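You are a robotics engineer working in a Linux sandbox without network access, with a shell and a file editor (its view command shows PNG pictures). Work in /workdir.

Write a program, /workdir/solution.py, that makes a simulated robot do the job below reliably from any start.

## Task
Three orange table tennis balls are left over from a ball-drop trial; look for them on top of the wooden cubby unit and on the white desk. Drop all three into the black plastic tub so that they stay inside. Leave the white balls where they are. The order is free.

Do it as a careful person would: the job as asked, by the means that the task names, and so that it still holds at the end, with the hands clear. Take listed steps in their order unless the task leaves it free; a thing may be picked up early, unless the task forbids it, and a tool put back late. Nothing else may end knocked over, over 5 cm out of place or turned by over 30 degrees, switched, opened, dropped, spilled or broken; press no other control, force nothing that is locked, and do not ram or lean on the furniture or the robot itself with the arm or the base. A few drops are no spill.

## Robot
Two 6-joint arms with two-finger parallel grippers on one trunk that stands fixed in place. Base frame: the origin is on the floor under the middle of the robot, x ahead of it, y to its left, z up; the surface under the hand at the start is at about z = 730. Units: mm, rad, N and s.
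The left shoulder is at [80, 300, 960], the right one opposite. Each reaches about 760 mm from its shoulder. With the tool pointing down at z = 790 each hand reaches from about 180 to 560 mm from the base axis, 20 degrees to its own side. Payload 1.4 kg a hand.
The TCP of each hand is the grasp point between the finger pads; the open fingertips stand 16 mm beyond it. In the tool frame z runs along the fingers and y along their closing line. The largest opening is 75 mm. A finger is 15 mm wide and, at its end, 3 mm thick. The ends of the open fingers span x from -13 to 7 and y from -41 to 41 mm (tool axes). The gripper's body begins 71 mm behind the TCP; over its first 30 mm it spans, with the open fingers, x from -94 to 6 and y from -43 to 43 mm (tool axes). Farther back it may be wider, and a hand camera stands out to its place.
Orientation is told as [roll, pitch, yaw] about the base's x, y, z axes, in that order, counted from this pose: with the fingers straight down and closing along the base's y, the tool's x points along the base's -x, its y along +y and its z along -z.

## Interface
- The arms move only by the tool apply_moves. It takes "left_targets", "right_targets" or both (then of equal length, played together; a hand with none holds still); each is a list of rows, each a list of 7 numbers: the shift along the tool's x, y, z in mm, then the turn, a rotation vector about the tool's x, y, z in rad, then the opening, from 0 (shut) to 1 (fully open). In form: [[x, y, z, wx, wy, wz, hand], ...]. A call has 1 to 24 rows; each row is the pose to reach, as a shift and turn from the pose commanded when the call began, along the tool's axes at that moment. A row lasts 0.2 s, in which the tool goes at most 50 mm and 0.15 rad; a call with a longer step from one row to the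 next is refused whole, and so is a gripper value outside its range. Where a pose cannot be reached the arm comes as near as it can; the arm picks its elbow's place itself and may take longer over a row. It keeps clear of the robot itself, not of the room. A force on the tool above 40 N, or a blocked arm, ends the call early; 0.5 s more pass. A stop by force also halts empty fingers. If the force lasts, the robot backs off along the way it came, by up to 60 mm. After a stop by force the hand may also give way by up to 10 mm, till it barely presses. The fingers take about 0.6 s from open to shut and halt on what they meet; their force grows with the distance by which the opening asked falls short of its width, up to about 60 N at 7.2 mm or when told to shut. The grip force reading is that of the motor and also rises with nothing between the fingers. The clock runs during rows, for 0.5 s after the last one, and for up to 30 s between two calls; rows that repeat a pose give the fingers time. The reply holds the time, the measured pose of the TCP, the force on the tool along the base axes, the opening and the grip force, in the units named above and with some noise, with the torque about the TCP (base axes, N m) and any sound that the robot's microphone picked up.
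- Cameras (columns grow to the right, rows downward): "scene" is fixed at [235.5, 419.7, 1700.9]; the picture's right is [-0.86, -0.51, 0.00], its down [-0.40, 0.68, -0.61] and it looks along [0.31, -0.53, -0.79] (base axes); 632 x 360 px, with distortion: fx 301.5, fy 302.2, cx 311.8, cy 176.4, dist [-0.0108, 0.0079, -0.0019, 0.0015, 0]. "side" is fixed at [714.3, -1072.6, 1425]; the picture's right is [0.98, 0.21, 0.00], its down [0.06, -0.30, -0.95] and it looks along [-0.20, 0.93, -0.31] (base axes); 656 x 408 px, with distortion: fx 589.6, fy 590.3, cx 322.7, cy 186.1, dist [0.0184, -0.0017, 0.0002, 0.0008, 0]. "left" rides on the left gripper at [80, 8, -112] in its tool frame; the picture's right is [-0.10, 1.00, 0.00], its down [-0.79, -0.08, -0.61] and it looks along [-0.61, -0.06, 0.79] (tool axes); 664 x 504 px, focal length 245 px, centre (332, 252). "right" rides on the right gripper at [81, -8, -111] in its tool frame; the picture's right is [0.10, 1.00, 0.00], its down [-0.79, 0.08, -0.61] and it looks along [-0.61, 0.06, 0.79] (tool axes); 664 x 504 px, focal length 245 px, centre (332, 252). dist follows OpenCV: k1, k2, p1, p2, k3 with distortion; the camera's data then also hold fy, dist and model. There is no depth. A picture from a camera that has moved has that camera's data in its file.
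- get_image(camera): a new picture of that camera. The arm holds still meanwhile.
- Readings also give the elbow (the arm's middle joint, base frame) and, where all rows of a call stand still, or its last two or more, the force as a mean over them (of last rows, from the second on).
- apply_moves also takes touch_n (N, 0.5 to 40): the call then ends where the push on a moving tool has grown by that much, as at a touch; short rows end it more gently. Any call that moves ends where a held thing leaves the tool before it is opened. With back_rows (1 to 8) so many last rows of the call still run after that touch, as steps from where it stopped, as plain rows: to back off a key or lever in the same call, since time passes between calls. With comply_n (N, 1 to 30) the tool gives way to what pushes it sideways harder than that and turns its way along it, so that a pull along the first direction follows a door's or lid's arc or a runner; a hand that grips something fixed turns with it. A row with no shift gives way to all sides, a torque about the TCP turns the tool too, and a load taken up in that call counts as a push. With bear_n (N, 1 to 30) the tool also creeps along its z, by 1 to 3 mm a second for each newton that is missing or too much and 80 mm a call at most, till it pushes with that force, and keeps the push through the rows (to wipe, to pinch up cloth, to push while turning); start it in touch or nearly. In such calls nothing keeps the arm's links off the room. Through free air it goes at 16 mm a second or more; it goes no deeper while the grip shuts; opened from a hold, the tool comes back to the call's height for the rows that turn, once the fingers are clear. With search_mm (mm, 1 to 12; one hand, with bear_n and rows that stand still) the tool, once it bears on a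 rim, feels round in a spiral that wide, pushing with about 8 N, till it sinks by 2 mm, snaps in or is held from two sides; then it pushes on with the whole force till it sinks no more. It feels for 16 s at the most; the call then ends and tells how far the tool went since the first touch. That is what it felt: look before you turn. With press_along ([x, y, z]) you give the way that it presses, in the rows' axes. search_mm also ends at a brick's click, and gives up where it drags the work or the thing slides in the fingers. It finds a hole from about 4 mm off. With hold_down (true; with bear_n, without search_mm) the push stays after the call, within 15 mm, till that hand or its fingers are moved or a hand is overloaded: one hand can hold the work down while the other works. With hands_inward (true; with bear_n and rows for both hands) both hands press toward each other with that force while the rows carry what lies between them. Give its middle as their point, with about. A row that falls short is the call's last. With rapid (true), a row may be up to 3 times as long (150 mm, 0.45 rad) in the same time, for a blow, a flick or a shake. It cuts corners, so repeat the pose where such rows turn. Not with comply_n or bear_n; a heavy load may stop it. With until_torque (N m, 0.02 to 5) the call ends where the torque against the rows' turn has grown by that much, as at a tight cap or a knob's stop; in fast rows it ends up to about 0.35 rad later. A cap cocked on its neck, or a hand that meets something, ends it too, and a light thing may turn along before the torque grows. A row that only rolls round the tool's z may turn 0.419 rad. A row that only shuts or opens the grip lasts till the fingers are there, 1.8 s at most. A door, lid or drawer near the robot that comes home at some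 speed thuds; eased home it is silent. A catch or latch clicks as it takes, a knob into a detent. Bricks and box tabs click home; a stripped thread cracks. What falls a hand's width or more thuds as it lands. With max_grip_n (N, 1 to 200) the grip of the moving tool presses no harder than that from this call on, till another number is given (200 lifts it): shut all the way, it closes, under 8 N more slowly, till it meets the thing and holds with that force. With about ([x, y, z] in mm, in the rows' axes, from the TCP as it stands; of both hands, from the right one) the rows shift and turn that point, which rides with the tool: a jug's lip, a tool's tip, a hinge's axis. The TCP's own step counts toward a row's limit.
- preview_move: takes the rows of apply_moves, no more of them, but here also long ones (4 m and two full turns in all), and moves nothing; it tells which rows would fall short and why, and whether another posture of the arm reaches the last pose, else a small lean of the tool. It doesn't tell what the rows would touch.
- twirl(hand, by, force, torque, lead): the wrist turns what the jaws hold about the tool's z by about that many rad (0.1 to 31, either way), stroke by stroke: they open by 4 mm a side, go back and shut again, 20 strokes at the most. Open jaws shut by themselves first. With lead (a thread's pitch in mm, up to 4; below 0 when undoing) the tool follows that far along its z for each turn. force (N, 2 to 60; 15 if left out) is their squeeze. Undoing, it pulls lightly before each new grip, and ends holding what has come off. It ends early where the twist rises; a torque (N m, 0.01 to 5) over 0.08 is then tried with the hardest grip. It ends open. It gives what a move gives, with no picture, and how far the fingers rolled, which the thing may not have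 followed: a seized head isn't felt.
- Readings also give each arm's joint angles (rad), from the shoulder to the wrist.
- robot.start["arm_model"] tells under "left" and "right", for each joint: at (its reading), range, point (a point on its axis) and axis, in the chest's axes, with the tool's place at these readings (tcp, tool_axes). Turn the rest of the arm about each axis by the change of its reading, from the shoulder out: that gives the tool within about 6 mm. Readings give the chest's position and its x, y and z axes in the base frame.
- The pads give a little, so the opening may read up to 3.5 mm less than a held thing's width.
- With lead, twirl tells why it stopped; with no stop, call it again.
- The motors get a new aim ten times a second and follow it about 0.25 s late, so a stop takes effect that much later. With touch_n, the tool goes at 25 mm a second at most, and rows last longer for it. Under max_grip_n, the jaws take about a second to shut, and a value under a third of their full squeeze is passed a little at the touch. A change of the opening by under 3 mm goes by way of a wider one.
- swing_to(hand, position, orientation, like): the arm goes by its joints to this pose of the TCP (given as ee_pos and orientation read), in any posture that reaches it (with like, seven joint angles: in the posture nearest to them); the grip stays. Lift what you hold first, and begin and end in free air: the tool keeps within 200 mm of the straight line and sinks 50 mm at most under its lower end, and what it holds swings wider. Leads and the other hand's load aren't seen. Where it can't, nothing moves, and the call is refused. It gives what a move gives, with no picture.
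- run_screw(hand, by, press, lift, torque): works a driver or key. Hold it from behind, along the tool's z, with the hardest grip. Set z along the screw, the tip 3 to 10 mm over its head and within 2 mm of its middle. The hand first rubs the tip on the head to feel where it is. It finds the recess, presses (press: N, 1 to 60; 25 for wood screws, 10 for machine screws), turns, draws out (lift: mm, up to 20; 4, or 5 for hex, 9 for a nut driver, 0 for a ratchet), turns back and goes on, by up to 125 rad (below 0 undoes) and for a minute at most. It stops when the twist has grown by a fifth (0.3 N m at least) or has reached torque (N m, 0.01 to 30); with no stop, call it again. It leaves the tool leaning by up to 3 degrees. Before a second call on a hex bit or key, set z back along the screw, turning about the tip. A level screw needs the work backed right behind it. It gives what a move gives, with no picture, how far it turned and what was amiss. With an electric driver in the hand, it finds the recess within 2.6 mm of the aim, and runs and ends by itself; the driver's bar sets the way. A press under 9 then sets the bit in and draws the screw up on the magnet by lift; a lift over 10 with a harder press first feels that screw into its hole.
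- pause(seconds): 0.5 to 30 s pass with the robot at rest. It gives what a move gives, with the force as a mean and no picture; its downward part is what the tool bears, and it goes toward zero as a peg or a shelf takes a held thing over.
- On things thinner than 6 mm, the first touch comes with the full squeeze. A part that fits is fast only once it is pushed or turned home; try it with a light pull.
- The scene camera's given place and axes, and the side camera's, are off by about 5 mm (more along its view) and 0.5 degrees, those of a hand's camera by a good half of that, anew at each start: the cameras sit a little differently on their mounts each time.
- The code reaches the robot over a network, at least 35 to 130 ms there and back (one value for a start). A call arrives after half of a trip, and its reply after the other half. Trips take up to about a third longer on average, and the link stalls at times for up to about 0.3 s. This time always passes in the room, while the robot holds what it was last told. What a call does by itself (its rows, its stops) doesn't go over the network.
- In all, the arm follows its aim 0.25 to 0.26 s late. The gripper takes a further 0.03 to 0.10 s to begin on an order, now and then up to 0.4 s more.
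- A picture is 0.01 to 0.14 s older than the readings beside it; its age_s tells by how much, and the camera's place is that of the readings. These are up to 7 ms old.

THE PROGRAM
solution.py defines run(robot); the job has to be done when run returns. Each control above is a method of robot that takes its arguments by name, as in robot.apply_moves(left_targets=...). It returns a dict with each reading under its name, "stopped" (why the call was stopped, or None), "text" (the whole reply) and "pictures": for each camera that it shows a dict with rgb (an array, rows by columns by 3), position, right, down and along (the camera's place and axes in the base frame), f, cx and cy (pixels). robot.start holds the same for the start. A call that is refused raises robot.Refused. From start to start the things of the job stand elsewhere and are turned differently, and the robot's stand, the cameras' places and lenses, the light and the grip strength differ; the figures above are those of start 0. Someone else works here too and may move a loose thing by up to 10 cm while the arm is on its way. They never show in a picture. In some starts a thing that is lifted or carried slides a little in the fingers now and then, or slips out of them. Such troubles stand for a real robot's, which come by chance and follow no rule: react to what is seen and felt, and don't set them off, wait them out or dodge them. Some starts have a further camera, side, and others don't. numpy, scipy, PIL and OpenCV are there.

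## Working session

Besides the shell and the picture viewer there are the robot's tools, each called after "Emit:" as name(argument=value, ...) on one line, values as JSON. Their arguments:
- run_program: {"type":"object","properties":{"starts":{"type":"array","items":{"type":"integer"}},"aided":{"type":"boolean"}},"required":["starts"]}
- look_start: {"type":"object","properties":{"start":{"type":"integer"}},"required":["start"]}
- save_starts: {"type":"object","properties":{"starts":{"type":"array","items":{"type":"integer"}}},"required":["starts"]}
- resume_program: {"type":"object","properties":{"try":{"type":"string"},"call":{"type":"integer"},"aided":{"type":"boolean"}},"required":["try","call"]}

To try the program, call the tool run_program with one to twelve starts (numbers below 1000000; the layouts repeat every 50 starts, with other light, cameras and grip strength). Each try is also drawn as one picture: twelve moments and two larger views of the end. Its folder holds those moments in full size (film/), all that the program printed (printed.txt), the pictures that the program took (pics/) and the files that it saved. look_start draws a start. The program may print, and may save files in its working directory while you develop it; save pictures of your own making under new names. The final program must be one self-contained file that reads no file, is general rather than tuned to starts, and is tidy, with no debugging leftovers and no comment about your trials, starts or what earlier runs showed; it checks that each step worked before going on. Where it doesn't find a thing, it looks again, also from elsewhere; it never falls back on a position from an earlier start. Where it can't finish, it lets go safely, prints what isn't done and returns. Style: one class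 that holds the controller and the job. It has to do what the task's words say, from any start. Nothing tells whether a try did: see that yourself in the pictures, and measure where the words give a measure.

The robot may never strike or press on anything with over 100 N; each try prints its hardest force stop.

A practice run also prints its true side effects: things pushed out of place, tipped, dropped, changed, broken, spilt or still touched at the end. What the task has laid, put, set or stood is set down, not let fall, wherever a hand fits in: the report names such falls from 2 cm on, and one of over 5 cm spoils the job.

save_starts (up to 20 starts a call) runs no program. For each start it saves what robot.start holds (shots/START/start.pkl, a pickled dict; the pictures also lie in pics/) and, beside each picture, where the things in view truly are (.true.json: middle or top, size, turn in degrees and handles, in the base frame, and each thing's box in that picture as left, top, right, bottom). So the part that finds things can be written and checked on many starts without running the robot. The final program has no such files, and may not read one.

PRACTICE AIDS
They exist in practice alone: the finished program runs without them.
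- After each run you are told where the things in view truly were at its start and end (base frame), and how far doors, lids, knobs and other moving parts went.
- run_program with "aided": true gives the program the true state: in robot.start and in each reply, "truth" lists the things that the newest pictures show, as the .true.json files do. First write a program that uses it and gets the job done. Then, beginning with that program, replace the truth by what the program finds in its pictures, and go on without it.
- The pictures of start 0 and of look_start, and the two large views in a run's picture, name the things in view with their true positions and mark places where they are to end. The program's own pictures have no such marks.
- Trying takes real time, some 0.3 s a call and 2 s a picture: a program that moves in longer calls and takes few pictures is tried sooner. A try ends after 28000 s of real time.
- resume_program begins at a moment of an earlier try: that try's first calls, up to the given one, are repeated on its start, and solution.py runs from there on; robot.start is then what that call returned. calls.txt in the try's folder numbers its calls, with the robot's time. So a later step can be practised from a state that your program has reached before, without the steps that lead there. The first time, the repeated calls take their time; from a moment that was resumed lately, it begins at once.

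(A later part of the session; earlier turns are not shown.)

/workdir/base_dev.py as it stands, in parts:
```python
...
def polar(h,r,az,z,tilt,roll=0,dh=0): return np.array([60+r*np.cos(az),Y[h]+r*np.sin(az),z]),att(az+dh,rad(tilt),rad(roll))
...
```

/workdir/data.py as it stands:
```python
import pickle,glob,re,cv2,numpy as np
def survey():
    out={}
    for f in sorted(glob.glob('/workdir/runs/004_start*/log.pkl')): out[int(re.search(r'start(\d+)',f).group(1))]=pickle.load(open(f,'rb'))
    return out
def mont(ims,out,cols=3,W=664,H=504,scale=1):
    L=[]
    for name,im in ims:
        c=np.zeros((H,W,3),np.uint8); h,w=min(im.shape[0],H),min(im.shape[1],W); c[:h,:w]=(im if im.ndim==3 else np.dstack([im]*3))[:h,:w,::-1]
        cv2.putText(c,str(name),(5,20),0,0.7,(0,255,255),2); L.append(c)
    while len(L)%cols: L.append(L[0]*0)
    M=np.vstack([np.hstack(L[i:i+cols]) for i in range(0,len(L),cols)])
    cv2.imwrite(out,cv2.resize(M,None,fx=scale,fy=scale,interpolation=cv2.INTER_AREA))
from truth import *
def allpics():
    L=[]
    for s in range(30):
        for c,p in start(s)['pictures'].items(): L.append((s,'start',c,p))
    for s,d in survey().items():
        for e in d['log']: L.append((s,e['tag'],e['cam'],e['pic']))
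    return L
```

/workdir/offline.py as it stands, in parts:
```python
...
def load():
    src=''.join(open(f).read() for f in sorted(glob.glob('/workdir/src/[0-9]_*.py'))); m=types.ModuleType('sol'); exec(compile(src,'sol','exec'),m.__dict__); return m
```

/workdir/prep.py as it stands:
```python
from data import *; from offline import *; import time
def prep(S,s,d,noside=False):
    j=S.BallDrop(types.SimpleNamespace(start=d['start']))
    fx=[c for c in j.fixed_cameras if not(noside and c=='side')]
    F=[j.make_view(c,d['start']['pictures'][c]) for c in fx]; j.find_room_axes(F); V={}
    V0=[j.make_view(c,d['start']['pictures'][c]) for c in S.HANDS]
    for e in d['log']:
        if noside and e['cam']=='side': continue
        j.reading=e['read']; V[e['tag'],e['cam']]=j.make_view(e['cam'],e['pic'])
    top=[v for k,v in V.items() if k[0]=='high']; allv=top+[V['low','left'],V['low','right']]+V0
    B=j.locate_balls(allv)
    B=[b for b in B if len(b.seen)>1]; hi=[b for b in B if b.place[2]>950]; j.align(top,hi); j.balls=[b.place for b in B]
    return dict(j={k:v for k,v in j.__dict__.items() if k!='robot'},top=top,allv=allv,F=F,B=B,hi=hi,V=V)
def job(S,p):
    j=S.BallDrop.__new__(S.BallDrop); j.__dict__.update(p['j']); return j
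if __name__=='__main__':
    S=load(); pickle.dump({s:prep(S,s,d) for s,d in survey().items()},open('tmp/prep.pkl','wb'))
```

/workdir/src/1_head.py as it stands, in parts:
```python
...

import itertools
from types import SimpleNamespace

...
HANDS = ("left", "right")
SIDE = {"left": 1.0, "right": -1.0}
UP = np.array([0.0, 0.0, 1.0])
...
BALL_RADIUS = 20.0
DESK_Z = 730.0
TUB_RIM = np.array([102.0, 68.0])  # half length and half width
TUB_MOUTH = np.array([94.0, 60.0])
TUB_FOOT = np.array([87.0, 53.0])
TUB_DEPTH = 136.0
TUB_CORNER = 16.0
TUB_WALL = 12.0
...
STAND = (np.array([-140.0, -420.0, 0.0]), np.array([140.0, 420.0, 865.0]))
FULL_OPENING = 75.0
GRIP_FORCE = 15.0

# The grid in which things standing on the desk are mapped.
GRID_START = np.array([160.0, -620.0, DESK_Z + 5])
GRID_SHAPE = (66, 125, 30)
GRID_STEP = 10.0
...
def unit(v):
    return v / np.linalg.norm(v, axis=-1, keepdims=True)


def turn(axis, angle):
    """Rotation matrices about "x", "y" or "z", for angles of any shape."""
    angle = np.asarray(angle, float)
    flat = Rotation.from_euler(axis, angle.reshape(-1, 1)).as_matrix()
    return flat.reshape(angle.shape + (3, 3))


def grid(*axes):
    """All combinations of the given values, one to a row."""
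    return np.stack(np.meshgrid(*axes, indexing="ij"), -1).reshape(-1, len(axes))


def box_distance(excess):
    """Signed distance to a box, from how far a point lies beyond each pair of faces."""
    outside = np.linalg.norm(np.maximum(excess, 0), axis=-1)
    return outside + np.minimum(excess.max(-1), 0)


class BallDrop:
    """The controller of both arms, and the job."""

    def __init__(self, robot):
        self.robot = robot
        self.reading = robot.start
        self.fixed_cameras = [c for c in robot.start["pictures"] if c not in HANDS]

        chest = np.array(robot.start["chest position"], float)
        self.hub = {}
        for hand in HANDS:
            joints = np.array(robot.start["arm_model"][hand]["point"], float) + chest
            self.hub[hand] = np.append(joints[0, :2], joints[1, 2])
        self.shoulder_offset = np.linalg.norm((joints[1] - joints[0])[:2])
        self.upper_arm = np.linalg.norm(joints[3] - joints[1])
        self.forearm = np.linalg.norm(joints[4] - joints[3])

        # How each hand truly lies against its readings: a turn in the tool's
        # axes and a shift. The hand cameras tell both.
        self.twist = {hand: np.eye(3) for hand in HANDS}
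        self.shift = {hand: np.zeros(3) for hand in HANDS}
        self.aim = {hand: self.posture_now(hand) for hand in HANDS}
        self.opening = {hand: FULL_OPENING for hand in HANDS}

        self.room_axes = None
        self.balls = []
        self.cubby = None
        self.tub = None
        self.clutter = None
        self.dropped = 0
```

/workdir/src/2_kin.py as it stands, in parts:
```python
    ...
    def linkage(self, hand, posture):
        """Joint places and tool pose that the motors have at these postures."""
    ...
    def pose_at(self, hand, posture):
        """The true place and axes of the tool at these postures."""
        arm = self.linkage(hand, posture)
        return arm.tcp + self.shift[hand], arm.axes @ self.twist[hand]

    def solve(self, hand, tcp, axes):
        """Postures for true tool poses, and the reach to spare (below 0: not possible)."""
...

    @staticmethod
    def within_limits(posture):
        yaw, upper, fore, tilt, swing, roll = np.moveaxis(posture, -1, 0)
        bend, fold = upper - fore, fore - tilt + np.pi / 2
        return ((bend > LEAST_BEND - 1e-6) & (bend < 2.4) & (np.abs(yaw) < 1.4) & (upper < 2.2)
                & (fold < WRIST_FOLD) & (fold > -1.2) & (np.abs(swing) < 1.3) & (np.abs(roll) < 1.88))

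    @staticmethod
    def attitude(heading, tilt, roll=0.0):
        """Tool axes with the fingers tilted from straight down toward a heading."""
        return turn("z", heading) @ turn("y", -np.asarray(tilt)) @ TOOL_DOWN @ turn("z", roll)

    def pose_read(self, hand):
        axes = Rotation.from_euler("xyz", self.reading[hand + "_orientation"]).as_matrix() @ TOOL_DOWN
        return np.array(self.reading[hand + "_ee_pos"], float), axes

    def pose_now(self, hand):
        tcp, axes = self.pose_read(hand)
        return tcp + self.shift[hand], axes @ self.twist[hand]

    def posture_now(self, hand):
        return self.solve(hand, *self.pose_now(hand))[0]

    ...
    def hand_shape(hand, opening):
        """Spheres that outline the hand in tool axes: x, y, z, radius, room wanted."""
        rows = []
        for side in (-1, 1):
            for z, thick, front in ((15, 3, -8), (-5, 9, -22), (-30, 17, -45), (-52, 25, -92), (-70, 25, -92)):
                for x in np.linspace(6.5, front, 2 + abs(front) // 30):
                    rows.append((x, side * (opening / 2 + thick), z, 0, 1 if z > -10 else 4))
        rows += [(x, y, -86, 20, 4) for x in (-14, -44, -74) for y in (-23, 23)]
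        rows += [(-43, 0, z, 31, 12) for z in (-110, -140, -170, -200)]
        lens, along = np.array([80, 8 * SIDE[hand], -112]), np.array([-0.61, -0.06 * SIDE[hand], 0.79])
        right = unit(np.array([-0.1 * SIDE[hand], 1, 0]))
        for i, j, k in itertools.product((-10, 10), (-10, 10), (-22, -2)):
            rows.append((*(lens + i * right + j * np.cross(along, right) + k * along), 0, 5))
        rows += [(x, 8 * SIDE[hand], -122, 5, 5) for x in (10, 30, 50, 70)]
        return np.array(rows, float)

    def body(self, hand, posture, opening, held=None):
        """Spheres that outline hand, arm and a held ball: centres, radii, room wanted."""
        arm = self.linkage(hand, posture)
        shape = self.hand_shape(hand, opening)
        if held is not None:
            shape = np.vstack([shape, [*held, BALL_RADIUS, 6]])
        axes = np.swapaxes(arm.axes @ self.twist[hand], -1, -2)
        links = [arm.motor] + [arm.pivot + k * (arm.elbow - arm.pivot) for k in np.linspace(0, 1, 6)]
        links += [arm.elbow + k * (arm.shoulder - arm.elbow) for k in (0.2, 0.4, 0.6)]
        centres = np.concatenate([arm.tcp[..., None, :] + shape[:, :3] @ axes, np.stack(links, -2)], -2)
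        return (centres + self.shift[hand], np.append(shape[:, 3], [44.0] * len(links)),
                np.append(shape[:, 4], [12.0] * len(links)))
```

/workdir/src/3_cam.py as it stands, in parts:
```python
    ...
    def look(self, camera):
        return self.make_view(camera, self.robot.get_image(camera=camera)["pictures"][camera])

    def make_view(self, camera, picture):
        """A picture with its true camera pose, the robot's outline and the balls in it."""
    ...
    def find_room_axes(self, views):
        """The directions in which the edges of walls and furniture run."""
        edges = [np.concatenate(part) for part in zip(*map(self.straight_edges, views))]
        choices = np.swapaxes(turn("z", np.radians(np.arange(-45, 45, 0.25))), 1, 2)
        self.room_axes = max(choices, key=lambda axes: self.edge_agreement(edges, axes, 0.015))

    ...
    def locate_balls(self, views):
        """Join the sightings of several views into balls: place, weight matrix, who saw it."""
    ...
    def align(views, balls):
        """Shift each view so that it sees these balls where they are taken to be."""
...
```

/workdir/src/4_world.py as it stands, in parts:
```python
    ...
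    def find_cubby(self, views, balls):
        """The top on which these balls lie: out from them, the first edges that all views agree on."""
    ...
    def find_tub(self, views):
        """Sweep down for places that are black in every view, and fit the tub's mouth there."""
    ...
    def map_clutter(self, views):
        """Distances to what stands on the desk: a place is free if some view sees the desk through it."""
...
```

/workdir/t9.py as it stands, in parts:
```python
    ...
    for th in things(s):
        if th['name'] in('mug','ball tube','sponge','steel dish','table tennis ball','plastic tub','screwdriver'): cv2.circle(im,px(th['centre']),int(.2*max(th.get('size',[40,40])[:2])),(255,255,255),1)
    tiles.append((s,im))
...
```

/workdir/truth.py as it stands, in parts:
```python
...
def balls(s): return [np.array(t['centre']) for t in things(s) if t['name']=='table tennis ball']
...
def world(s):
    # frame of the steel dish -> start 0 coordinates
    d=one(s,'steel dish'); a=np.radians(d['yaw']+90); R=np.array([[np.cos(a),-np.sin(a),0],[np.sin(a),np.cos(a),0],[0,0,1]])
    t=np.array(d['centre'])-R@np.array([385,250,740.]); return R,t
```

View /workdir/tmp/a.png

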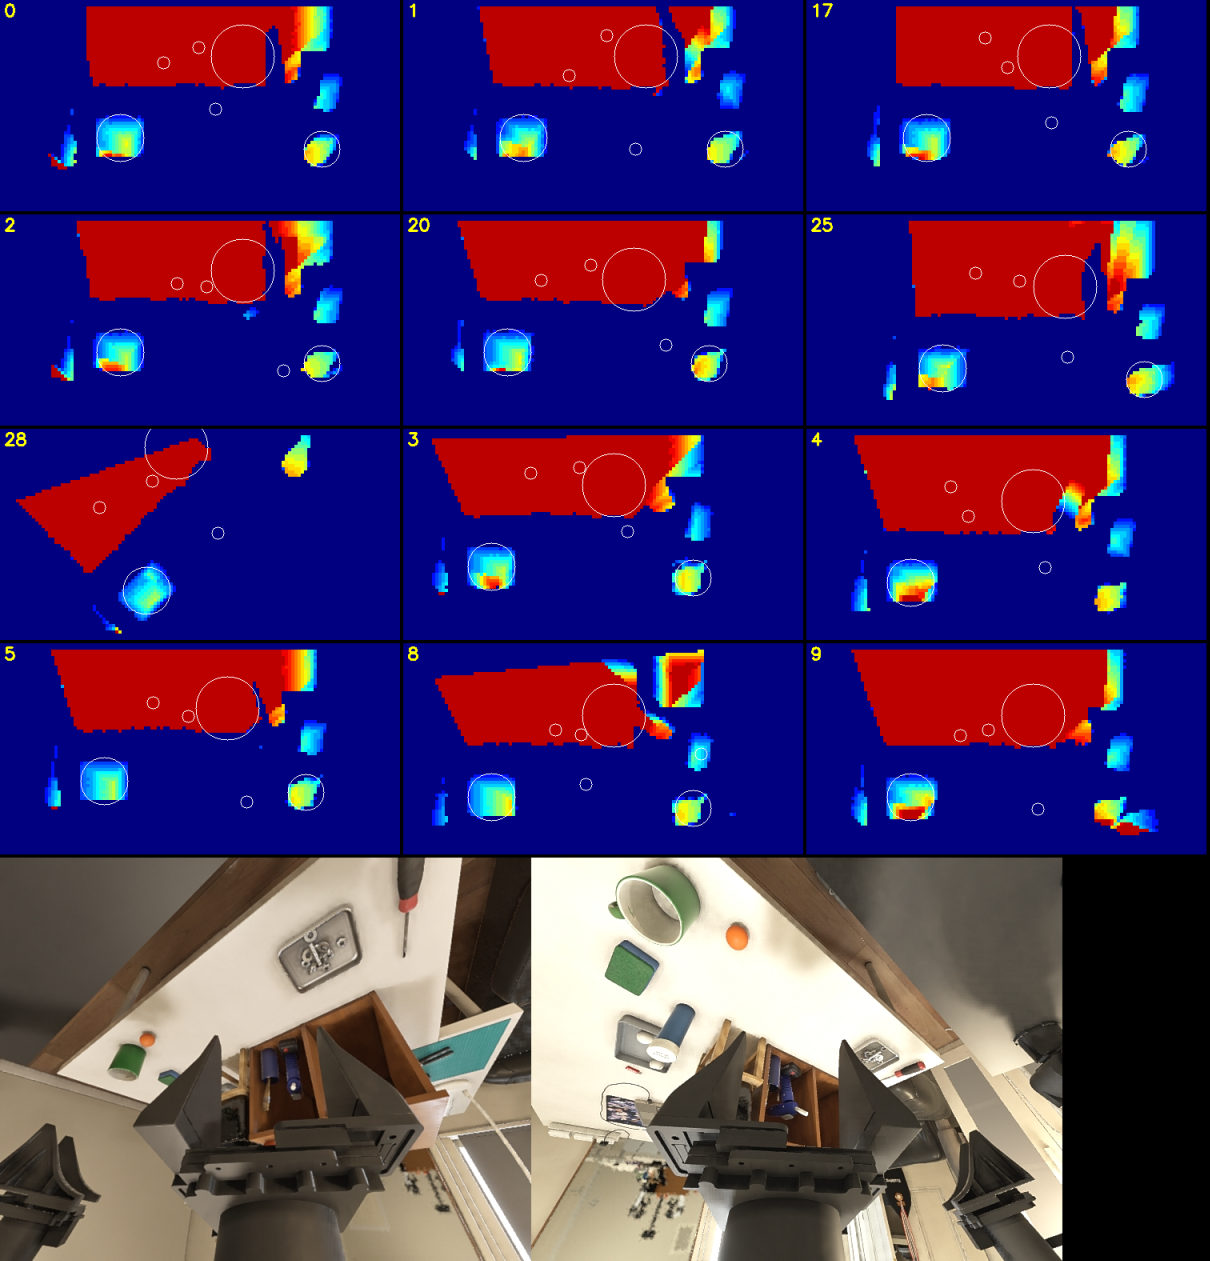

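```bash
cd /workdir && python - <<'EOF'
h=open('src/1_head.py').read()
h=h.replace("import itertools\n","import heapq\nimport itertools\n")
h=h.replace("TUB_FOOT = np.array([87.0, 53.0])\n","")
h=h.replace("        self.aim = {hand: self.posture_now(hand) for hand in HANDS}\n","")
h=h.replace("        self.opening = {hand: FULL_OPENING for hand in HANDS}\n","        self.opening = {hand: FULL_OPENING for hand in HANDS}\n        self.held = {hand: None for hand in HANDS}  # a held ball's place in the tool's axes\n")
h=h.replace("""# The grid in which""","""# Ways to hold a ball: its place in the tool's axes, the opening, and what it costs.
GRIPS = (((-3, 0, 0), 66.0, 0.0), ((-2, 0, 4), 62.0, 0.05), ((1, 0, 7), 54.0, 0.2), ((3, 0, 10), 50.0, 0.5))
STANDOFF = 70.0

# Lookouts: distance from the arm's foot, degrees toward the middle, height, degrees of tilt.
DRAWN_BACK = (225, 0, 960, 10)
LOOKOUTS = (((200, 30, 1060, 15), (310, 25, 1230, 50)),
            ((200, -5, 1080, 15), (310, 0, 1250, 45)),
            ((220, 45, 1100, 25), (330, 35, 1200, 50)))

# The grid in which""")
h=h.replace('''class BallDrop:''','''class Setback(Exception):
    """A step did not work out; the place has to be looked at again."""


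class BallDrop:''')
open('src/1_head.py','w').write(h)
k=open('src/2_kin.py').read()
k=k.replace("x, y, z, radius, room wanted.","x, y, z, radius, doubt about the place.")
k=k.replace("1 if z > -10 else 4))","2.5 if z > -10 else 4))").replace("(x, y, -86, 20, 4)","(x, y, -86, 20, 5)").replace("(-43, 0, z, 31, 12)","(-43, 0, z, 31, 8)")
k=k.replace("BALL_RADIUS, 6]","BALL_RADIUS, 5]").replace("[12.0] * len(links)","[8.0] * len(links)").replace("centres, radii, room wanted","centres, radii, doubts")
k=k.replace('''    def pose_read(self''','''    def polar(self, hand, distance, yaw, height, tilt, roll=0.0):
        """The posture with the tool at this distance and height, in line with the arm."""
        place = self.hub[hand] + distance * turn("z", yaw)[:, 0]
        return self.solve(hand, np.append(place[:2], height), self.attitude(yaw, tilt, roll))[0]

    def pose_read(self''')
open('src/2_kin.py','w').write(k)
EOF
cat > src/5_plan.py <<'EOF'

    # ------------------------------------------------------------------ planning

    def in_tub_axes(self, points):
        return (points - self.tub.centre) @ turn("z", self.tub.yaw)

    def beyond_rim(self, points):
        """How far points lie outside the tub's rim, seen from above."""
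        return box_distance(np.abs(self.in_tub_axes(points)[..., :2]) - TUB_RIM + TUB_CORNER) - TUB_CORNER

    def furniture_distance(self, points):
        """Distances from points to the desk, the cubby unit, the tub and the things on the desk."""
        gaps = [points[..., 2] - DESK_Z, box_distance(np.maximum(STAND[0] - points, points - STAND[1]))]
        if self.cubby:
            local = (points - self.cubby.middle) @ self.cubby.axes.T
            sides = np.maximum(self.cubby.low - local[..., :2], local[..., :2] - self.cubby.high)
            sticking_out = np.clip((-local[..., 2:] - 70) / 3, 0, 15)
            gaps.append(box_distance(np.concatenate([sides - sticking_out, local[..., 2:]], -1)))
        if self.tub:
            outside = self.beyond_rim(points)
            wall = np.maximum(outside, -outside - TUB_WALL)
            gaps.append(box_distance(np.stack([wall, points[..., 2] - self.tub.centre[2]], -1)))
        if self.clutter is not None:
            cells = (points - GRID_START) / GRID_STEP
            inside = np.clip(cells, 0, np.array(GRID_SHAPE) - 1)
            gaps.append(ndimage.map_coordinates(self.clutter, np.moveaxis(inside, -1, 0), order=1)
                        + GRID_STEP * (np.linalg.norm(cells - inside, axis=-1) - 0.5))
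        return np.min(gaps, 0)

    def risk(self, hand, postures, opening, held=None, target=None, slack=0.0):
        """For each posture: near 0 with room all round, 1 where the arm touches something."""
        centres, radii, doubts = self.body(hand, postures, opening, held)
        other = HANDS[hand == "left"]
        arm = self.linkage(other, self.posture_now(other))
        spheres = [(ball, BALL_RADIUS + 3) for ball in self.balls if ball is not target]
        spheres += [(arm.tcp - 70 * arm.axes[:, 2], 110), (arm.pivot, 80)]
        gaps = np.min([self.furniture_distance(centres)]
                      + [np.linalg.norm(centres - middle, axis=-1) - radius for middle, radius in spheres], 0)
        return np.exp(np.minimum((radii - gaps) / (doubts + slack), 6)).max(-1)

    def reach_cost(self, hand, tcp, axes):
        """Postures for these poses, and a cost that grows toward the arm's limits."""
        postures, spare = self.solve(hand, tcp, axes)
        cost = 0.5 * np.exp(-np.maximum(spare, 0) / 3) + 0.15 * postures[..., 4] ** 2 + 0.04 * postures[..., 5] ** 2
        return postures, np.where(spare > 0, cost, np.inf)

    def attitudes_toward(self, hand, place, headings, tilts, rolls):
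        """Tool axes for all these angles (degrees), the headings counted from the arm's line to a place."""
        x, y = (place - self.hub[hand])[:2]
        heading, tilt, roll = np.radians(grid(headings, tilts, rolls)).T
        return self.attitude(np.arctan2(y, x) + heading, tilt, roll)

    def camera_at(self, hand, tcp, axes):
        """The place of the hand's camera, and its right, down and along as rows."""
        place, camera_axes = self.camera_mount(hand)
        return tcp + axes @ place, camera_axes @ np.swapaxes(axes, -1, -2)

    def can_see(self, hand, tcp, axes, points):
        """For each pose and point: whether the hand's camera has it in plain sight."""
        lens, camera_axes = self.camera_at(hand, tcp, axes)
        toward = points - lens[..., None, :]
        right, down, along = np.moveaxis(toward @ np.swapaxes(camera_axes, -1, -2), -1, 0)
        in_picture = (np.abs(right) < 1.3 * along) & (np.abs(down) < 0.98 * along)
        behind_hand = (down > -0.15 * along) & (np.abs(right) < 0.9 * along) & (along > 175)
        way = lens[..., None, None, :] + np.linspace(0.1, 0.9, 12)[:, None] * toward[..., None, :]
        return in_picture & ~behind_hand & (self.furniture_distance(way).min(-1) > 0)

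    def plan_grasp(self, hand, ball):
        """The safest way for this hand to take a ball, or None."""
        axes = self.attitudes_toward(hand, ball, np.arange(-40, 41, 5), np.arange(-10, 87, 2), np.arange(-90, 91, 6))
        slope = np.abs(axes[:, 2, 1])
        axes, slope = axes[slope < 0.65], slope[slope < 0.65]
        options = []
        for offset, opening, price in GRIPS:
            postures, cost = self.reach_cost(hand, ball - axes @ offset, axes)
            cost += price + 0.6 * slope ** 2
            for batch in np.array_split(np.argsort(cost), len(cost) // 500):
                if cost[batch[0]] > (options[-1][0] if len(options) == 12 else MOST_COST):
                    break
                total = cost[batch] + self.risk(hand, postures[batch], opening, target=ball)
                options += [(total[i], np.array(offset, float), opening, axes[batch[i]])
                            for i in np.argsort(total)[:12] if total[i] < MOST_COST]
                options = sorted(options, key=lambda option: option[0])[:12]

        best = None
        for (cost, offset, opening, axes), lean in itertools.product(options, (0.0, 0.6, 1.5, 4.0)):
            back = unit(axes @ ((UP @ axes) * [lean, 0, lean] - [0, 0, 1]))
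            path = ball - axes @ offset + np.linspace(0.15, 1, 8)[:, None] * STANDOFF * back
            postures, spare = self.solve(hand, path, axes)
            if spare.min() < 0 or back[2] < 0.4 or not self.sees_ball(hand, path[-1], axes, ball):
                continue
            cost += 0.5 * self.risk(hand, postures, opening, target=ball).max() + 0.01 * lean
            cost += self.risk(hand, postures[-1], opening, target=ball, slack=5)
            if best is None or cost < best.cost:
                best = SimpleNamespace(hand=hand, ball=ball, axes=axes, offset=offset, opening=opening,
                                       back=back, cost=cost)
        return best

    def sees_ball(self, hand, tcp, axes, ball):
        return self.can_see(hand, tcp, axes, ball + np.outer([-0.9, 0.9], BALL_RADIUS * UP)).all()

    def plan_release(self, hand, offset):
        """Where this hand can let a ball go well inside the tub's rim and too low to bounce out."""
        spots = grid([-60, -48, -32, -16, 0, 16, 32, 48, 60], [-24, -12, 0, 12, 24], [-30, -15, 0, 12, 24, 36])
        places = self.tub.centre + spots @ turn("z", self.tub.yaw).T
        room = -self.beyond_rim(places) - TUB_WALL - BALL_RADIUS
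        price = np.exp(-room / 9) + np.exp((spots[:, 2] - 36) / 14)
        axes = self.attitudes_toward(hand, self.tub.centre, np.arange(-30, 31, 10), np.arange(10, 87, 4),
                                     np.arange(-60, 61, 20))
        best = None
        for index in np.argsort(price):
            tcp = places[index] - axes @ offset
            postures, cost = self.reach_cost(hand, tcp, axes)
            cost += price[index] + 0.8 * axes[:, 2, 1] ** 2
            for _ in range(1):
                few = np.flatnonzero(cost < (best.cost if best else MOST_COST))
                if not len(few):
                    continue
                cost = cost[few] + self.risk(hand, postures[few], RELEASE_OPENING, slack=3)
                for i in np.argsort(cost)[:3]:
                    if cost[i] > (best.cost if best else MOST_COST):
                        break
                    for lean in (0.0, 0.5, 1.0):
                        back = unit(UP - lean * axes[few[i]][:, 2] * [1, 1, 0])
                        path = tcp[few[i]] + np.linspace(0.2, 1, 6)[:, None] * STANDOFF * back
                        way, spare = self.solve(hand, path, axes[few[i]])
                        total = cost[i] + self.risk(hand, way, RELEASE_OPENING, offset, slack=1).max()
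                        if spare.min() > 0 and total < (best.cost if best else MOST_COST):
                            best = SimpleNamespace(ball=places[index], axes=axes[few[i]], back=back, cost=total)
        return best

    def plan_peek(self, hand, points):
        """A safe posture from which the hand's camera sees most of these points, and that share."""
        middle = points.mean(0)
        outward = unit((middle - self.hub[hand]) * [1, 1, 0])
        axes = self.attitudes_toward(hand, middle, [-20, 0, 20], np.arange(20, 71, 10), [-90, -60, -30, 0, 30, 60, 90])
        places = middle + grid(np.arange(-150, 61, 30), [-50, 0, 50], [170, 210, 250, 290]) @ np.array(
            [outward, np.cross(UP, outward), UP])
        tcp, axes = np.repeat(places, len(axes), 0), np.tile(axes, (len(places), 1, 1))
        postures, cost = self.reach_cost(hand, tcp, axes)
        few = np.flatnonzero(cost < 0.5)
        if not len(few):
            return None, 0.0
        share = self.can_see(hand, tcp[few], axes[few], points).mean(1)
        few, share = few[np.argsort(-share)[:300]], -np.sort(-share)[:300]
        risk = self.risk(hand, postures[few], FULL_OPENING, slack=8)
        best = np.argmax(share - 0.3 * cost[few] - 2 * risk)
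        return (postures[few[best]], share[best]) if risk[best] < 0.2 else (None, 0.0)

    def travel_length(self, hand, start, goal):
        """About how far the hand and its camera go between two postures."""
        arm = self.linkage(hand, np.linspace(start, goal, 7))
        turned = Rotation.from_matrix(np.swapaxes(arm.axes[:-1], 1, 2) @ arm.axes[1:]).magnitude()
        return 6 * max(np.linalg.norm(np.diff(arm.tcp, axis=0), axis=1).max(), 280 * turned.max())

    def plan_route(self, hand, goal):
        """Postures that lead to a goal with room all the way, or None."""
        start, held = self.posture_now(hand), self.held[hand]
        opening = self.opening[hand] if held is None else 2 * BALL_RADIUS
        nodes = [start, goal]
        for end in (start, goal):
            tcp, axes = self.pose_at(hand, end)
            inward = unit((self.hub[hand] - tcp) * [1, 1, 0])
            for step in (60 * UP, 60 * UP + 60 * inward, 90 * inward, 150 * UP + 60 * inward):
                posture, spare = self.solve(hand, tcp + step, axes)
                nodes += [posture] if spare > 0 else []
            for distance, height, tilt in ((230, 960, 0.2), (250, 1100, 0.4), (330, 1180, 0.8), (450, 1200, 1.0)):
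                nodes.append(self.polar(hand, distance, end[0], height, tilt))
        risks = self.risk(hand, np.array(nodes), opening, held, slack=6)
        allowed = np.append(np.maximum(1.25 * risks[:2], 0.25), np.full(len(nodes) - 2, 0.25))

        queue, done = [(0.0, True, [0])], set()
        while queue:
            cost, checked, route = heapq.heappop(queue)
            last = route[-1]
            if last in done:
                continue
            if not checked:
                ends = nodes[route[-2]], nodes[last]
                way = np.linspace(*ends, int(self.travel_length(hand, *ends) / 10) + 2)
                risk = self.risk(hand, way, opening, held, slack=6)
                if risk.max() <= allowed[route[-2:]].max():
                    heapq.heappush(queue, (cost + 300 * (risk ** 1.5).sum(), True, route))
            elif last == 1:
                return [nodes[i] for i in route[1:]]
            else:
                done.add(last)
                for i in set(range(len(nodes))) - done:
                    heapq.heappush(queue, (cost + 60 + self.travel_length(hand, nodes[last], nodes[i]), False, route + [i]))
        return None
EOF
python - <<'EOF'
h=open('/workdir/src/1_head.py').read()
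h=h.replace("STANDOFF = 70.0\n","STANDOFF = 70.0\nRELEASE_OPENING = 56.0\nMOST_COST = 4.0\n")
open('/workdir/src/1_head.py','w').write(h)
k=open('/workdir/src/2_kin.py').read()
k=k.replace('''    @staticmethod
    def hand_shape(hand, opening):''','''    @staticmethod
    def camera_mount(hand):
        """The hand camera's place, and its right, down and along as rows, in tool axes."""
        side = SIDE[hand]
        return (np.array([80, 8 * side, -112]),
                unit(np.array([[-0.1 * side, 1, 0], [-0.79, -0.08 * side, -0.61], [-0.61, -0.06 * side, 0.79]])))

    def hand_shape(self, hand, opening):''')
k=k.replace('''        lens, along = np.array([80, 8 * SIDE[hand], -112]), np.array([-0.61, -0.06 * SIDE[hand], 0.79])
        right = unit(np.array([-0.1 * SIDE[hand], 1, 0]))
        for i, j, k in itertools.product((-10, 10), (-10, 10), (-22, -2)):
            rows.append((*(lens + i * right + j * np.cross(along, right) + k * along), 0, 5))
''','''        lens, camera_axes = self.camera_mount(hand)
        rows += [(*corner, 0, 5) for corner in lens + grid([-10, 10], [-10, 10], [-22, -2]) @ camera_axes]
''')
open('/workdir/src/2_kin.py','w').write(k)
EOF
cat > t10.py <<'EOF'
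# planning on the true geometry of all shown starts
from prep import *
from types import SimpleNamespace as NS
S=load(); P=pickle.load(open('tmp/prep.pkl','rb'))
def truejob(s):
    j=S.BallDrop(NS(start=start(s))); R,t=world(s); j.balls=balls(s)
    j.cubby=NS(middle=R@[600,0,1026]+t,axes=R.T,low=np.array([-52.,-54]),high=np.array([480.,350]))
    tt=one(s,'plastic tub'); j.tub=NS(centre=np.array(tt['centre'])+[0,0,68],yaw=np.radians(tt['yaw']+90))
    if s in P:
        q=job(S,P[s]); q.map_clutter(P[s]['allv']); j.clutter=q.clutter
    j.reading=dict(j.reading)
    for h in S.HANDS: put(j,h,j.polar(h,310,-S.SIDE[h]*np.radians(25),1230,np.radians(50)))
    return j
def put(j,h,q):
    a=j.linkage(h,q); j.reading[h+'_ee_pos']=a.tcp; j.reading[h+'_orientation']=S.Rotation.from_matrix(a.axes@S.TOOL_DOWN).as_euler('xyz')
def desc(j,h,tcp,axes,op,tg=None):
    q,sp=j.solve(h,tcp,axes); c,r,d=j.body(h,q,op); g=j.furniture_distance(c)-r
    return f"{h[0]} t{np.degrees(q[3]):.0f} sw{np.degrees(q[4]):.0f} r{np.degrees(q[5]):.0f} sp{sp:.0f} tip{g[d==2.5].min():.1f} rest{g[d>2.5].min():.0f}"
if __name__=='__main__':
  for s in map(int,sys.argv[1:]):
    j=truejob(s); R,t=world(s); t0=time.time(); o=''
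    for h in S.HANDS:
        r=j.plan_release(h,np.array([-2.,0,4])); o+=' | None' if r is None else f" | {desc(j,h,r.ball-r.axes@[-2,0,4],r.axes,56)} at{j.in_tub_axes(r.ball).round().astype(int)} c{r.cost:.2f}"
    print(s,'drop',o,round(time.time()-t0,1))
    for b in j.balls:
        t0=time.time(); o=''
        for h in S.HANDS:
            g=j.plan_grasp(h,b); o+=' | None' if g is None else f" | {desc(j,h,b-g.axes@g.offset,g.axes,g.opening)} o{g.offset[2]:.0f} up{g.back[2]:.1f} c{g.cost:.2f}"
        print('   ',(R.T@(b-t)).round().astype(int),o,round(time.time()-t0,1))
EOF
python t10.py 0 1 2 3 17 23 28
```

```text
0 drop  | l t70 sw-2 r-1 sp13 tip20.8 rest16 at[-32   0  12] c0.32 | r t42 sw1 r1 sp15 tip17.1 rest20 at[-32   0   0] c0.16 2.0
    [ 667    5 1046]  | l t66 sw-23 r-10 sp10 tip8.0 rest15 o4 up0.7 c0.15 | r t77 sw-38 r-8 sp27 tip8.0 rest16 o0 up1.0 c0.18 0.7
    [ 619  113 1046]  | l t80 sw0 r-0 sp136 tip8.0 rest16 o0 up0.6 c0.05 | r t80 sw6 r1 sp38 tip8.0 rest16 o0 up0.6 c0.05 0.5
    [474 -48 750]  | l t52 sw0 r-0 sp160 tip6.5 rest14 o4 up0.6 c0.13 | r t50 sw-0 r-0 sp210 tip6.4 rest20 o4 up0.6 c0.13 2.9
1 drop  | l t70 sw-2 r-1 sp13 tip20.8 rest16 at[-32   0  12] c0.32 | r t42 sw1 r1 sp15 tip17.1 rest20 at[-32   0   0] c0.16 2.1
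    [ 703  -12 1046]  | l t69 sw15 r48 sp3 tip-1.8 rest-4 o10 up0.6 c3.50 | r t81 sw-32 r-5 sp17 tip8.5 rest15 o0 up1.0 c0.14 0.7
    [ 580  106 1046]  | l t82 sw-0 r-0 sp173 tip8.5 rest15 o0 up0.6 c0.04 | r t82 sw0 r0 sp78 tip8.5 rest15 o0 up0.6 c0.04 0.5
    [ 350 -100  750]  | l t4 sw-0 r-0 sp15 tip8.4 rest53 o4 up1.0 c0.09 | r t0 sw-0 r-2 sp140 tip9.0 rest54 o4 up1.0 c0.08 2.3
2 drop  | l t69 sw-14 r-5 sp9 tip19.2 rest16 at[-32   0  12] c0.36 | r t42 sw1 r1 sp15 tip17.1 rest20 at[-32   0   0] c0.16 2.3
    [ 589  -21 1046]  | l t82 sw-13 r-2 sp112 tip8.5 rest15 o0 up0.6 c0.05 | r t86 sw-0 r0 sp145 tip9.5 rest15 o0 up0.8 c0.04 0.5
    [ 599   72 1046]  | l t82 sw0 r-0 sp146 tip8.5 rest15 o0 up0.6 c0.04 | r t81 sw26 r4 sp70 tip8.5 rest15 o0 up0.6 c0.11 0.6
    [ 326 -260  750]  | l t50 sw-0 r-0 sp75 tip6.4 rest21 o4 up0.6 c0.13 | r t-2 sw1 r-21 sp218 tip8.8 rest15 o4 up1.0 c0.20 1.8
3 drop  | l t58 sw-2 r-1 sp18 tip20.3 rest23 at[-32   0  12] c0.24 | r t50 sw1 r1 sp19 tip17.2 rest15 at[-32   0   0] c0.21 2.2
    [ 695  -25 1046]  | l t62 sw3 r32 sp5 tip2.6 rest7 o10 up0.7 c1.11 | r t86 sw-13 r-1 sp11 tip9.5 rest13 o0 up1.0 c0.17 0.9
    [ 676  126 1046]  | l t58 sw-5 r-3 sp29 tip7.0 rest14 o4 up0.5 c0.12 | None 0.5
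    [ 493 -177  750]  | l t49 sw-19 r-16 sp117 tip6.5 rest12 o4 up0.6 c0.15 | r t51 sw10 r8 sp211 tip6.5 rest16 o4 up0.6 c0.14 2.8
17 drop  | l t70 sw-2 r-1 sp13 tip20.8 rest16 at[-32   0  12] c0.32 | r t42 sw1 r1 sp15 tip17.1 rest20 at[-32   0   0] c0.16 2.1
    [ 603   -4 1046]  | l t80 sw-0 r0 sp106 tip8.0 rest16 o0 up0.6 c0.05 | r t80 sw0 r-0 sp110 tip8.0 rest16 o0 up0.6 c0.05 0.4
    [ 697   66 1046]  | l t62 sw9 r35 sp1 tip2.6 rest7 o10 up0.7 c1.39 | r t76 sw-3 r-43 sp4 tip-1.9 rest-4 o10 up0.5 c4.05 1.1
    [ 432 -140  750]  | l t50 sw-0 r-0 sp119 tip6.4 rest21 o4 up0.6 c0.13 | r t22 sw4 r10 sp181 tip6.6 rest29 o4 up0.9 c0.14 2.6
23 drop  | l t70 sw-2 r-1 sp13 tip20.8 rest16 at[-32   0  12] c0.32 | r t42 sw1 r1 sp15 tip17.1 rest20 at[-32   0   0] c0.16 1.9
    [ 688    0 1046]  | l t67 sw-15 r-36 sp7 tip2.3 rest3 o10 up0.6 c1.38 | r t80 sw-38 r-6 sp17 tip8.5 rest15 o0 up0.9 c0.16 0.8
    [ 599  150 1046]  | l t82 sw0 r-0 sp169 tip8.5 rest15 o0 up0.6 c0.04 | r t80 sw0 r0 sp33 tip8.0 rest16 o0 up0.6 c0.05 0.4
    [449 -82 750]  | l t50 sw0 r-0 sp150 tip6.4 rest21 o4 up0.6 c0.13 | r t50 sw0 r-0 sp249 tip6.4 rest21 o4 up0.6 c0.13 2.5
28 drop  | l t73 sw-16 r-5 sp17 tip8.6 rest13 at[-48  12  12] c0.52 | r t86 sw-0 r-0 sp13 tip17.2 rest17 at[-48  12  24] c0.61 2.4
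    [ 616   -5 1046]  | l t77 sw-26 r-6 sp100 tip7.6 rest16 o0 up0.6 c0.09 | r t86 sw0 r-0 sp9 tip9.5 rest13 o0 up0.8 c0.08 0.7
    [ 675  169 1046]  | l t50 sw-0 r-0 sp86 tip6.4 rest21 o4 up0.6 c0.13 | None 1.0
    [355 -35 750]  | l t20 sw-0 r-0 sp21 tip6.8 rest43 o4 up0.9 c0.12 | r t6 sw-0 r-0 sp26 tip8.2 rest53 o4 up1.0 c0.10 2.5
```

```bash
cd /workdir && python - <<'EOF'
s=open('src/5_plan.py').read()
s=s.replace("cost += price + 0.6 * slope ** 2\n","lens = self.camera_at(hand, ball - axes @ offset, axes)[0]\n            cost += price + 0.6 * slope ** 2 + 0.1 * (1 + axes[:, 2, 2]) + 0.15 * (lens[:, 2] < ball[2] - BALL_RADIUS)\n")
a=s.index("            for _ in range(1):"); b=s.index("        return best\n\n    def plan_peek")
s=s[:a]+'''            few = np.flatnonzero(cost < best.cost)
            if not len(few):
                continue
            cost[few] += self.risk(hand, postures[few], RELEASE_OPENING, slack=3)
            for i, lean in itertools.product(few[np.argsort(cost[few])[:3]], (0.0, 0.5, 1.0)):
                back = unit(UP - lean * axes[i, :, 2] * [1, 1, 0])
                way, spare = self.solve(hand, tcp[i] + np.linspace(0.2, 1, 6)[:, None] * STANDOFF * back, axes[i])
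                if cost[i] < best.cost and spare.min() > 0:
                    total = cost[i] + self.risk(hand, way, RELEASE_OPENING, offset, slack=1).max()
                    if total < best.cost:
                        best = SimpleNamespace(tcp=tcp[i], axes=axes[i], back=back, cost=total)
        return best if best.cost < MOST_COST else None
'''+s[b+len("        return best\n"):]
s=s.replace("""        best = None
        for index in np.argsort(price):""","""        best = SimpleNamespace(cost=MOST_COST)
        for index in np.argsort(price):""")
open('src/5_plan.py','w').write(s)
t=open('t10.py').read()
t=t.replace("r.ball-r.axes@[-2,0,4]","r.tcp").replace("j.in_tub_axes(r.ball)","j.in_tub_axes(r.tcp+r.axes@[-2,0,4])")
open('t10.py','w').write(t)
EOF
cat > src/6_move.py <<'EOF'

    # -------------------------------------------------------------------- motion

    def grip_order(self, hand):
        return 0.0 if self.held[hand] is not None else self.opening[hand] / FULL_OPENING

    def send(self, rows):
        """Play rows; a stop, or a ball gone from the fingers, is a setback."""
        targets = {hand + "_targets": np.asarray(part, float).tolist() for hand, part in rows.items()}
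        self.reading = self.robot.apply_moves(**targets, max_grip_n=GRIP_FORCE)
        for hand in rows:
            if self.held[hand] is not None and abs(self.reading[hand + "_width"] - 2 * BALL_RADIUS + 2) > 8:
                self.held[hand] = None
                raise Setback(f"the {hand} hand holds no ball")
        if self.reading["stopped"]:
            raise Setback(f"a move was stopped: {self.reading['stopped']}")

    def move(self, goals, pace=30.0):
        """Take hands to postures along straight lines in joint space, at up to pace mm a row."""
        starts = {hand: self.posture_now(hand) for hand in goals}
        count = int(1.3 * max(self.travel_length(hand, starts[hand], goals[hand]) for hand in goals) / pace) + 1
        if count > 23:
            self.move({hand: (starts[hand] + goals[hand]) / 2 for hand in goals}, pace)
            return self.move(goals, pace)
        share = np.arange(1, count + 1) / count
        share = np.append(share - 0.3 * np.sin(2 * np.pi * share) / (2 * np.pi), 1.0)[:, None]
        rows = {}
        for hand, goal in goals.items():
            tcp, axes = self.pose_read(hand)
            arm = self.linkage(hand, starts[hand] + share * (goal - starts[hand]))
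            rows[hand] = np.c_[(arm.tcp - tcp) @ axes, Rotation.from_matrix(axes.T @ arm.axes).as_rotvec(),
                               np.full(len(share), self.grip_order(hand))]
        return self.send(rows)

    def work_grip(self, hand, opening, rows=3):
        """Open the fingers to this width, or with 0 shut them on a ball."""
        if opening:
            self.held[hand], self.opening[hand] = None, opening
        self.send({hand: [[0, 0, 0, 0, 0, 0, opening / FULL_OPENING]] * rows})

    def travel(self, hand, goal):
        route = self.plan_route(hand, goal)
        if route is None:
            raise Setback(f"the {hand} hand has no free way")
        for posture in route:
            self.move({hand: posture}, 30.0 if self.held[hand] is None else 24.0)

    def settle(self, hand, tcp, axes, tolerance):
        """Go to a pose near by, and add what the soft joints leave over. Returns the miss in mm."""
        goal, miss = self.solve(hand, tcp, axes)[0], np.inf
        for _ in range(5):
            self.move({hand: goal}, 12.0)
            before, (here, lies) = miss, self.pose_now(hand)
            miss = max(np.linalg.norm(here - tcp), 70 * Rotation.from_matrix(lies.T @ axes).magnitude())
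            if miss < tolerance or 0.8 * before < miss > 4:
                break
        return miss
EOF
cat > src/7_job.py <<'EOF'

    # ----------------------------------------------------------------------- job

    def lookout(self, hand, distance, inward, height, tilt):
        return self.polar(hand, distance, -SIDE[hand] * np.radians(inward), height, np.radians(tilt))

    def in_tub(self, place):
        return self.beyond_rim(place) < 0 and -TUB_DEPTH - 20 < place[2] - self.tub.centre[2] < 0

    def begin(self):
        """Learn how the room lies, and draw both hands straight back from whatever is before them."""
        pictures = self.robot.start["pictures"]
        views = [self.make_view(camera, pictures[camera]) for camera in self.fixed_cameras]
        self.find_room_axes(views)
        self.desk_views = views + [self.make_view(hand, pictures[hand]) for hand in HANDS if hand in pictures]
        distance, _, height, tilt = DRAWN_BACK
        self.move({hand: self.polar(hand, distance, self.posture_now(hand)[0], height, np.radians(tilt))
                   for hand in HANDS})

    def survey(self, lookouts):
        """Look from a low and a high place with both hands, and make the model anew."""
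        self.shift = {hand: np.zeros(3) for hand in HANDS}
        views = []
        for place in lookouts:
            if self.tub:
                for hand in HANDS:
                    self.travel(hand, self.lookout(hand, *place))
            else:
                self.move({hand: self.lookout(hand, *place) for hand in HANDS})
            views = [self.look(hand) for hand in HANDS] + views
        fixed = [self.look(camera) for camera in self.fixed_cameras]
        low, high = views[2:], views[:2] + fixed

        balls = [ball for ball in self.locate_balls(high + low) if len(ball.seen) > 1
                 or ball.seen[0][0].camera in HANDS and abs(ball.place[2] - DESK_Z - BALL_RADIUS) < 30]
        self.align(high, [ball for ball in balls if ball.place[2] > DESK_Z + 150])
        tub = self.find_tub(high)
        if tub is None:
            raise Setback("the tub is not seen")
        self.tub = tub
        self.balls = [ball.place for ball in balls if not self.in_tub(ball.place)]
        on_top = [ball for ball in self.balls if ball[2] > DESK_Z + 150]
        if on_top and self.cubby is None:
            self.cubby = self.find_cubby(high, np.array(on_top))
            if self.cubby is None:
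                raise Setback("the cubby unit is not seen")
        if self.clutter is None:
            self.map_clutter(self.desk_views + low + high)

    def sight_ball(self, hand, ball):
        """Where the hand's camera sees the ball that is nearest to this place."""
        view = self.look(hand)
        places = [view.origin + distance * ray for ray, distance in view.sightings]
        others = [other for other in self.balls if other is not ball]
        places = [place for place in places if np.linalg.norm((place - ball) * [1, 1, 4]) < 150
                  and all(np.linalg.norm(place - other) > 25 for other in others)]
        if not places:
            raise Setback("a ball is not where it was")
        return min(places, key=lambda place: np.linalg.norm(place - ball))

    def close_in(self, grasp):
        """Bring the open fingers round the ball by sight. False if the ball has moved meanwhile."""
        hand, ball, axes = grasp.hand, grasp.ball, grasp.axes
        for standoff, allowed in ((STANDOFF, 18), (0.6 * STANDOFF, 9), (0.25 * STANDOFF, 6), (0, 5)):
            tcp = ball - axes @ grasp.offset + standoff * grasp.back
            self.settle(hand, tcp, axes, 1.2 if standoff == 0 else 4)
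            if standoff == STANDOFF or self.sees_ball(hand, *self.pose_now(hand), ball):
                miss = ball - self.sight_ball(hand, ball)
                if np.linalg.norm(miss[:2]) > allowed:
                    self.back_off(hand, grasp.back, STANDOFF - standoff)
                    ball[:2] -= miss[:2]
                    return False
                self.shift[hand] += miss
        tcp = ball - axes @ grasp.offset
        if np.linalg.norm(self.pose_now(hand)[0] - tcp) > 1.5:
            self.settle(hand, tcp, axes, 1.2)
        return True

    def back_off(self, hand, direction, length):
        if length > 0:
            tcp, axes = self.pose_now(hand)
            self.move({hand: self.solve(hand, tcp + length * direction, axes)[0]}, 12.0)

    def pick(self, grasp):
        """Take a ball and lift it. False if it has moved and a new plan is needed."""
        hand, ball = grasp.hand, grasp.ball
        self.opening[hand] = grasp.opening
        self.travel(hand, self.solve(hand, ball - grasp.axes @ grasp.offset + STANDOFF * grasp.back, grasp.axes)[0])
        if not self.close_in(grasp):
            return False
        self.balls = [other for other in self.balls if other is not ball]
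        self.held[hand] = grasp.offset
        self.work_grip(hand, 0)
        self.back_off(hand, grasp.back, STANDOFF)
        self.check_hold(hand)
        return True

    def check_hold(self, hand):
        """See where the ball sits between the fingers."""
        view, (tcp, axes) = self.look(hand), self.pose_now(hand)
        for ray, distance in view.sightings:
            place = (view.origin + distance * ray - tcp) @ axes
            if np.linalg.norm(place) < 30:
                self.held[hand] = place * [1, 0, 1]
        return view

    def deliver(self, hand):
        """Carry the held ball into the tub's mouth and let it go."""
        release = self.plan_release(hand, self.held[hand])
        self.travel(hand, self.solve(hand, release.tcp + STANDOFF * release.back, release.axes)[0])
        self.check_hold(hand)
        self.settle(hand, release.tcp, release.axes, 5)
        self.work_grip(hand, RELEASE_OPENING, 4)
        self.dropped += 1
        self.back_off(hand, release.back, STANDOFF)

    def count_in_tub(self, hand):
        floor = self.tub.centre + grid([-65, -22, 22, 65], [-30, 0, 30], [30 - TUB_DEPTH]) @ turn("z", self.tub.yaw).T
        posture, share = self.plan_peek(hand, floor)
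        if posture is None:
            return 0
        self.opening[hand] = FULL_OPENING
        self.travel(hand, posture)
        view = self.look(hand)
        return sum(self.in_tub(view.origin + distance * ray) for ray, distance in view.sightings)

    def best_grasp(self):
        options = []
        for hand in HANDS:
            release = self.plan_release(hand, np.array(GRIPS[1][0], float))
            for ball in self.balls if release else []:
                grasp = self.plan_grasp(hand, ball)
                if grasp:
                    options.append((grasp.cost + release.cost, grasp))
        return min(options, key=lambda option: option[0])[1] if options else None

    def run(self):
        self.begin()
        self.survey(LOOKOUTS[0])
        for _ in range(8):
            grasp = self.best_grasp()
            if grasp is None:
                break
            hand = grasp.hand
            if self.pick(grasp):
                self.deliver(hand)
                self.count_in_tub(hand)
            self.travel(hand, self.lookout(hand, *LOOKOUTS[0][1]))


def run(robot):
    BallDrop(robot).run()
EOF
cat > devhook.py <<'EOF'


# ---- development logging (not part of the final program)
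import functools as _ft, pickle as _pk, time as _tm, traceback as _tb
_LOG = open("dev.txt", "w"); _EV = []; _TRUTH = [None]
np.set_printoptions(precision=1, suppress=True, linewidth=200)
def _p(*a): print(*a, file=_LOG, flush=True)
def _wrap(name, show):
    f = getattr(BallDrop, name)
    @_ft.wraps(f)
    def g(self, *a, **k):
        try: r = f(self, *a, **k)
        except Setback as e:
            if not getattr(e, "told", 0): e.told = 1; _p(f"{self.reading['clock']:6.1f} !! SETBACK in {name}: {e}")
            raise
        t = show(self, r, *a, **k)
        if t: _p(f"{self.reading['clock']:6.1f} {name} {t}")
        return r
    setattr(BallDrop, name, g)
def _d(q): return np.degrees(q).round().astype(int)
def _tb_():
    return [np.array(t["centre"], float) for t in (_TRUTH[0] or []) if t["name"] == "table tennis ball"]
def _mv(s, r, goals, pace=30):
    o = ""
    for h, q in goals.items():
        a = s.linkage(h, q); p, R = s.pose_read(h)
        o += f"{h[0]} {a.tcp.round()} q{_d(q)} err{p-a.tcp} {np.degrees(Rotation.from_matrix(R@a.axes.T).as_rotvec())} F{np.array(s.reading[h+'_force']).round()} w{s.reading[h+'_width']} "
    return o
_wrap("move", _mv)
_wrap("send", lambda s, r, rows: " ".join(l for l in s.reading["text"].split("\n") if any(w in l for w in ("reach", "sound", "heard", "thud", "short")))[:200])
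_wrap("work_grip", lambda s, r, h, o, *a: f"{h[0]} {o} -> w{s.reading[h+'_width']} f{s.reading[h+'_finger_force']}")
_wrap("survey", lambda s, r, l: f"balls {[b.round() for b in s.balls]} tub {s.tub.centre} {np.degrees(s.tub.yaw):.0f} {s.tub.score:.2f} twist {[np.degrees(Rotation.from_matrix(s.twist[h]).as_rotvec()) for h in HANDS]}")
_wrap("best_grasp", lambda s, g, *a: "None" if g is None else f"{g.hand} {g.ball} q{_d(s.solve(g.hand,g.ball-g.axes@g.offset,g.axes)[0])} off{g.offset} back{g.back} cost{g.cost:.2f}")
_wrap("sight_ball", lambda s, r, h, b: f"miss{b-r} shift{s.shift[h]} intool{(r-s.pose_now(h)[0])@s.pose_now(h)[1]} truth-model{min([t-b for t in _tb_()] or [np.zeros(3)],key=np.linalg.norm)}")
_wrap("check_hold", lambda s, v, h: f"held {[(v.origin+d*r-s.pose_now(h)[0])@s.pose_now(h)[1] for r,d in v.sightings if d<200]}")
_wrap("count_in_tub", lambda s, r, *a: f"= {r}")
_look = BallDrop.look
def _look2(self, camera):
    r = self.robot.get_image(camera=camera); _TRUTH[0] = r.get("truth")
    v = self.make_view(camera, r["pictures"][camera])
    _EV.append(dict(cam=camera, pic=r["pictures"][camera], truth=r.get("truth"), view={k: x for k, x in v.__dict__.items() if k not in ("rgb", "lab", "robot")},
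                    read={k: x for k, x in self.reading.items() if k not in ("pictures", "text", "truth")},
                    state=_pk.loads(_pk.dumps({k: getattr(self, k) for k in ("twist", "shift", "balls", "tub", "cubby", "held", "opening", "room_axes")}))))
    _p(f"       look#{len(_EV)-1} {camera} {len(v.sightings)}")
    return v
BallDrop.look = _look2
def run(robot):
    j = BallDrop(robot)
    try: j.run()
    except Exception: _p(_tb.format_exc()); print(_tb.format_exc()[-400:])
    _pk.dump(dict(ev=_EV, start=robot.start, clutter=j.clutter), open("ev.pkl", "wb"))
EOF
cat > mk.sh <<'EOF'
#!/bin/sh
cd /workdir; cat src/[0-9]_*.py > solution.py; [ "$1" = dev ] && cat devhook.py >> solution.py; python -c "import ast;ast.parse(open('solution.py').read())"; wc -l solution.py
EOF
chmod +x mk.sh; sed -i 's/        self.room_axes = None/        self.room_axes = None\n        self.desk_views = []/' src/1_head.py; ./mk.sh dev; python t10.py 0 2
```

```text
1040 solution.py
0 drop  | l t70 sw-2 r-1 sp13 tip20.8 rest16 at[-32   0  12] c0.32 | r t42 sw1 r1 sp15 tip17.1 rest20 at[-32   0   0] c0.16 2.2
    [ 667    5 1046]  | l t66 sw-23 r-10 sp10 tip8.0 rest15 o4 up0.7 c0.37 | r t77 sw-38 r-8 sp27 tip8.0 rest16 o0 up1.0 c0.42 0.8
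    [ 619  113 1046]  | l t62 sw-0 r-0 sp73 tip7.3 rest28 o4 up0.8 c0.16 | r t80 sw6 r1 sp38 tip8.0 rest16 o0 up0.6 c0.28 0.7
    [474 -48 750]  | l t50 sw-5 r-4 sp153 tip6.4 rest15 o4 up0.6 c0.17 | r t48 sw0 r0 sp204 tip6.3 rest17 o4 up0.7 c0.17 2.8
2 drop  | l t69 sw-14 r-5 sp9 tip19.2 rest16 at[-32   0  12] c0.36 | r t42 sw1 r1 sp15 tip17.1 rest20 at[-32   0   0] c0.16 2.4
    [ 589  -21 1046]  | l t62 sw-6 r-3 sp47 tip7.3 rest28 o4 up0.5 c0.17 | r t62 sw0 r0 sp65 tip7.3 rest31 o4 up0.8 c0.16 0.8
    [ 599   72 1046]  | l t62 sw0 r0 sp76 tip7.3 rest28 o4 up0.8 c0.16 | r t61 sw16 r9 sp10 tip7.3 rest28 o4 up0.8 c0.21 0.8
    [ 326 -260  750]  | l t34 sw-0 r-0 sp17 tip6.1 rest22 o4 up0.8 c0.16 | r t-2 sw1 r-21 sp218 tip8.8 rest15 o4 up1.0 c0.20 1.8
```

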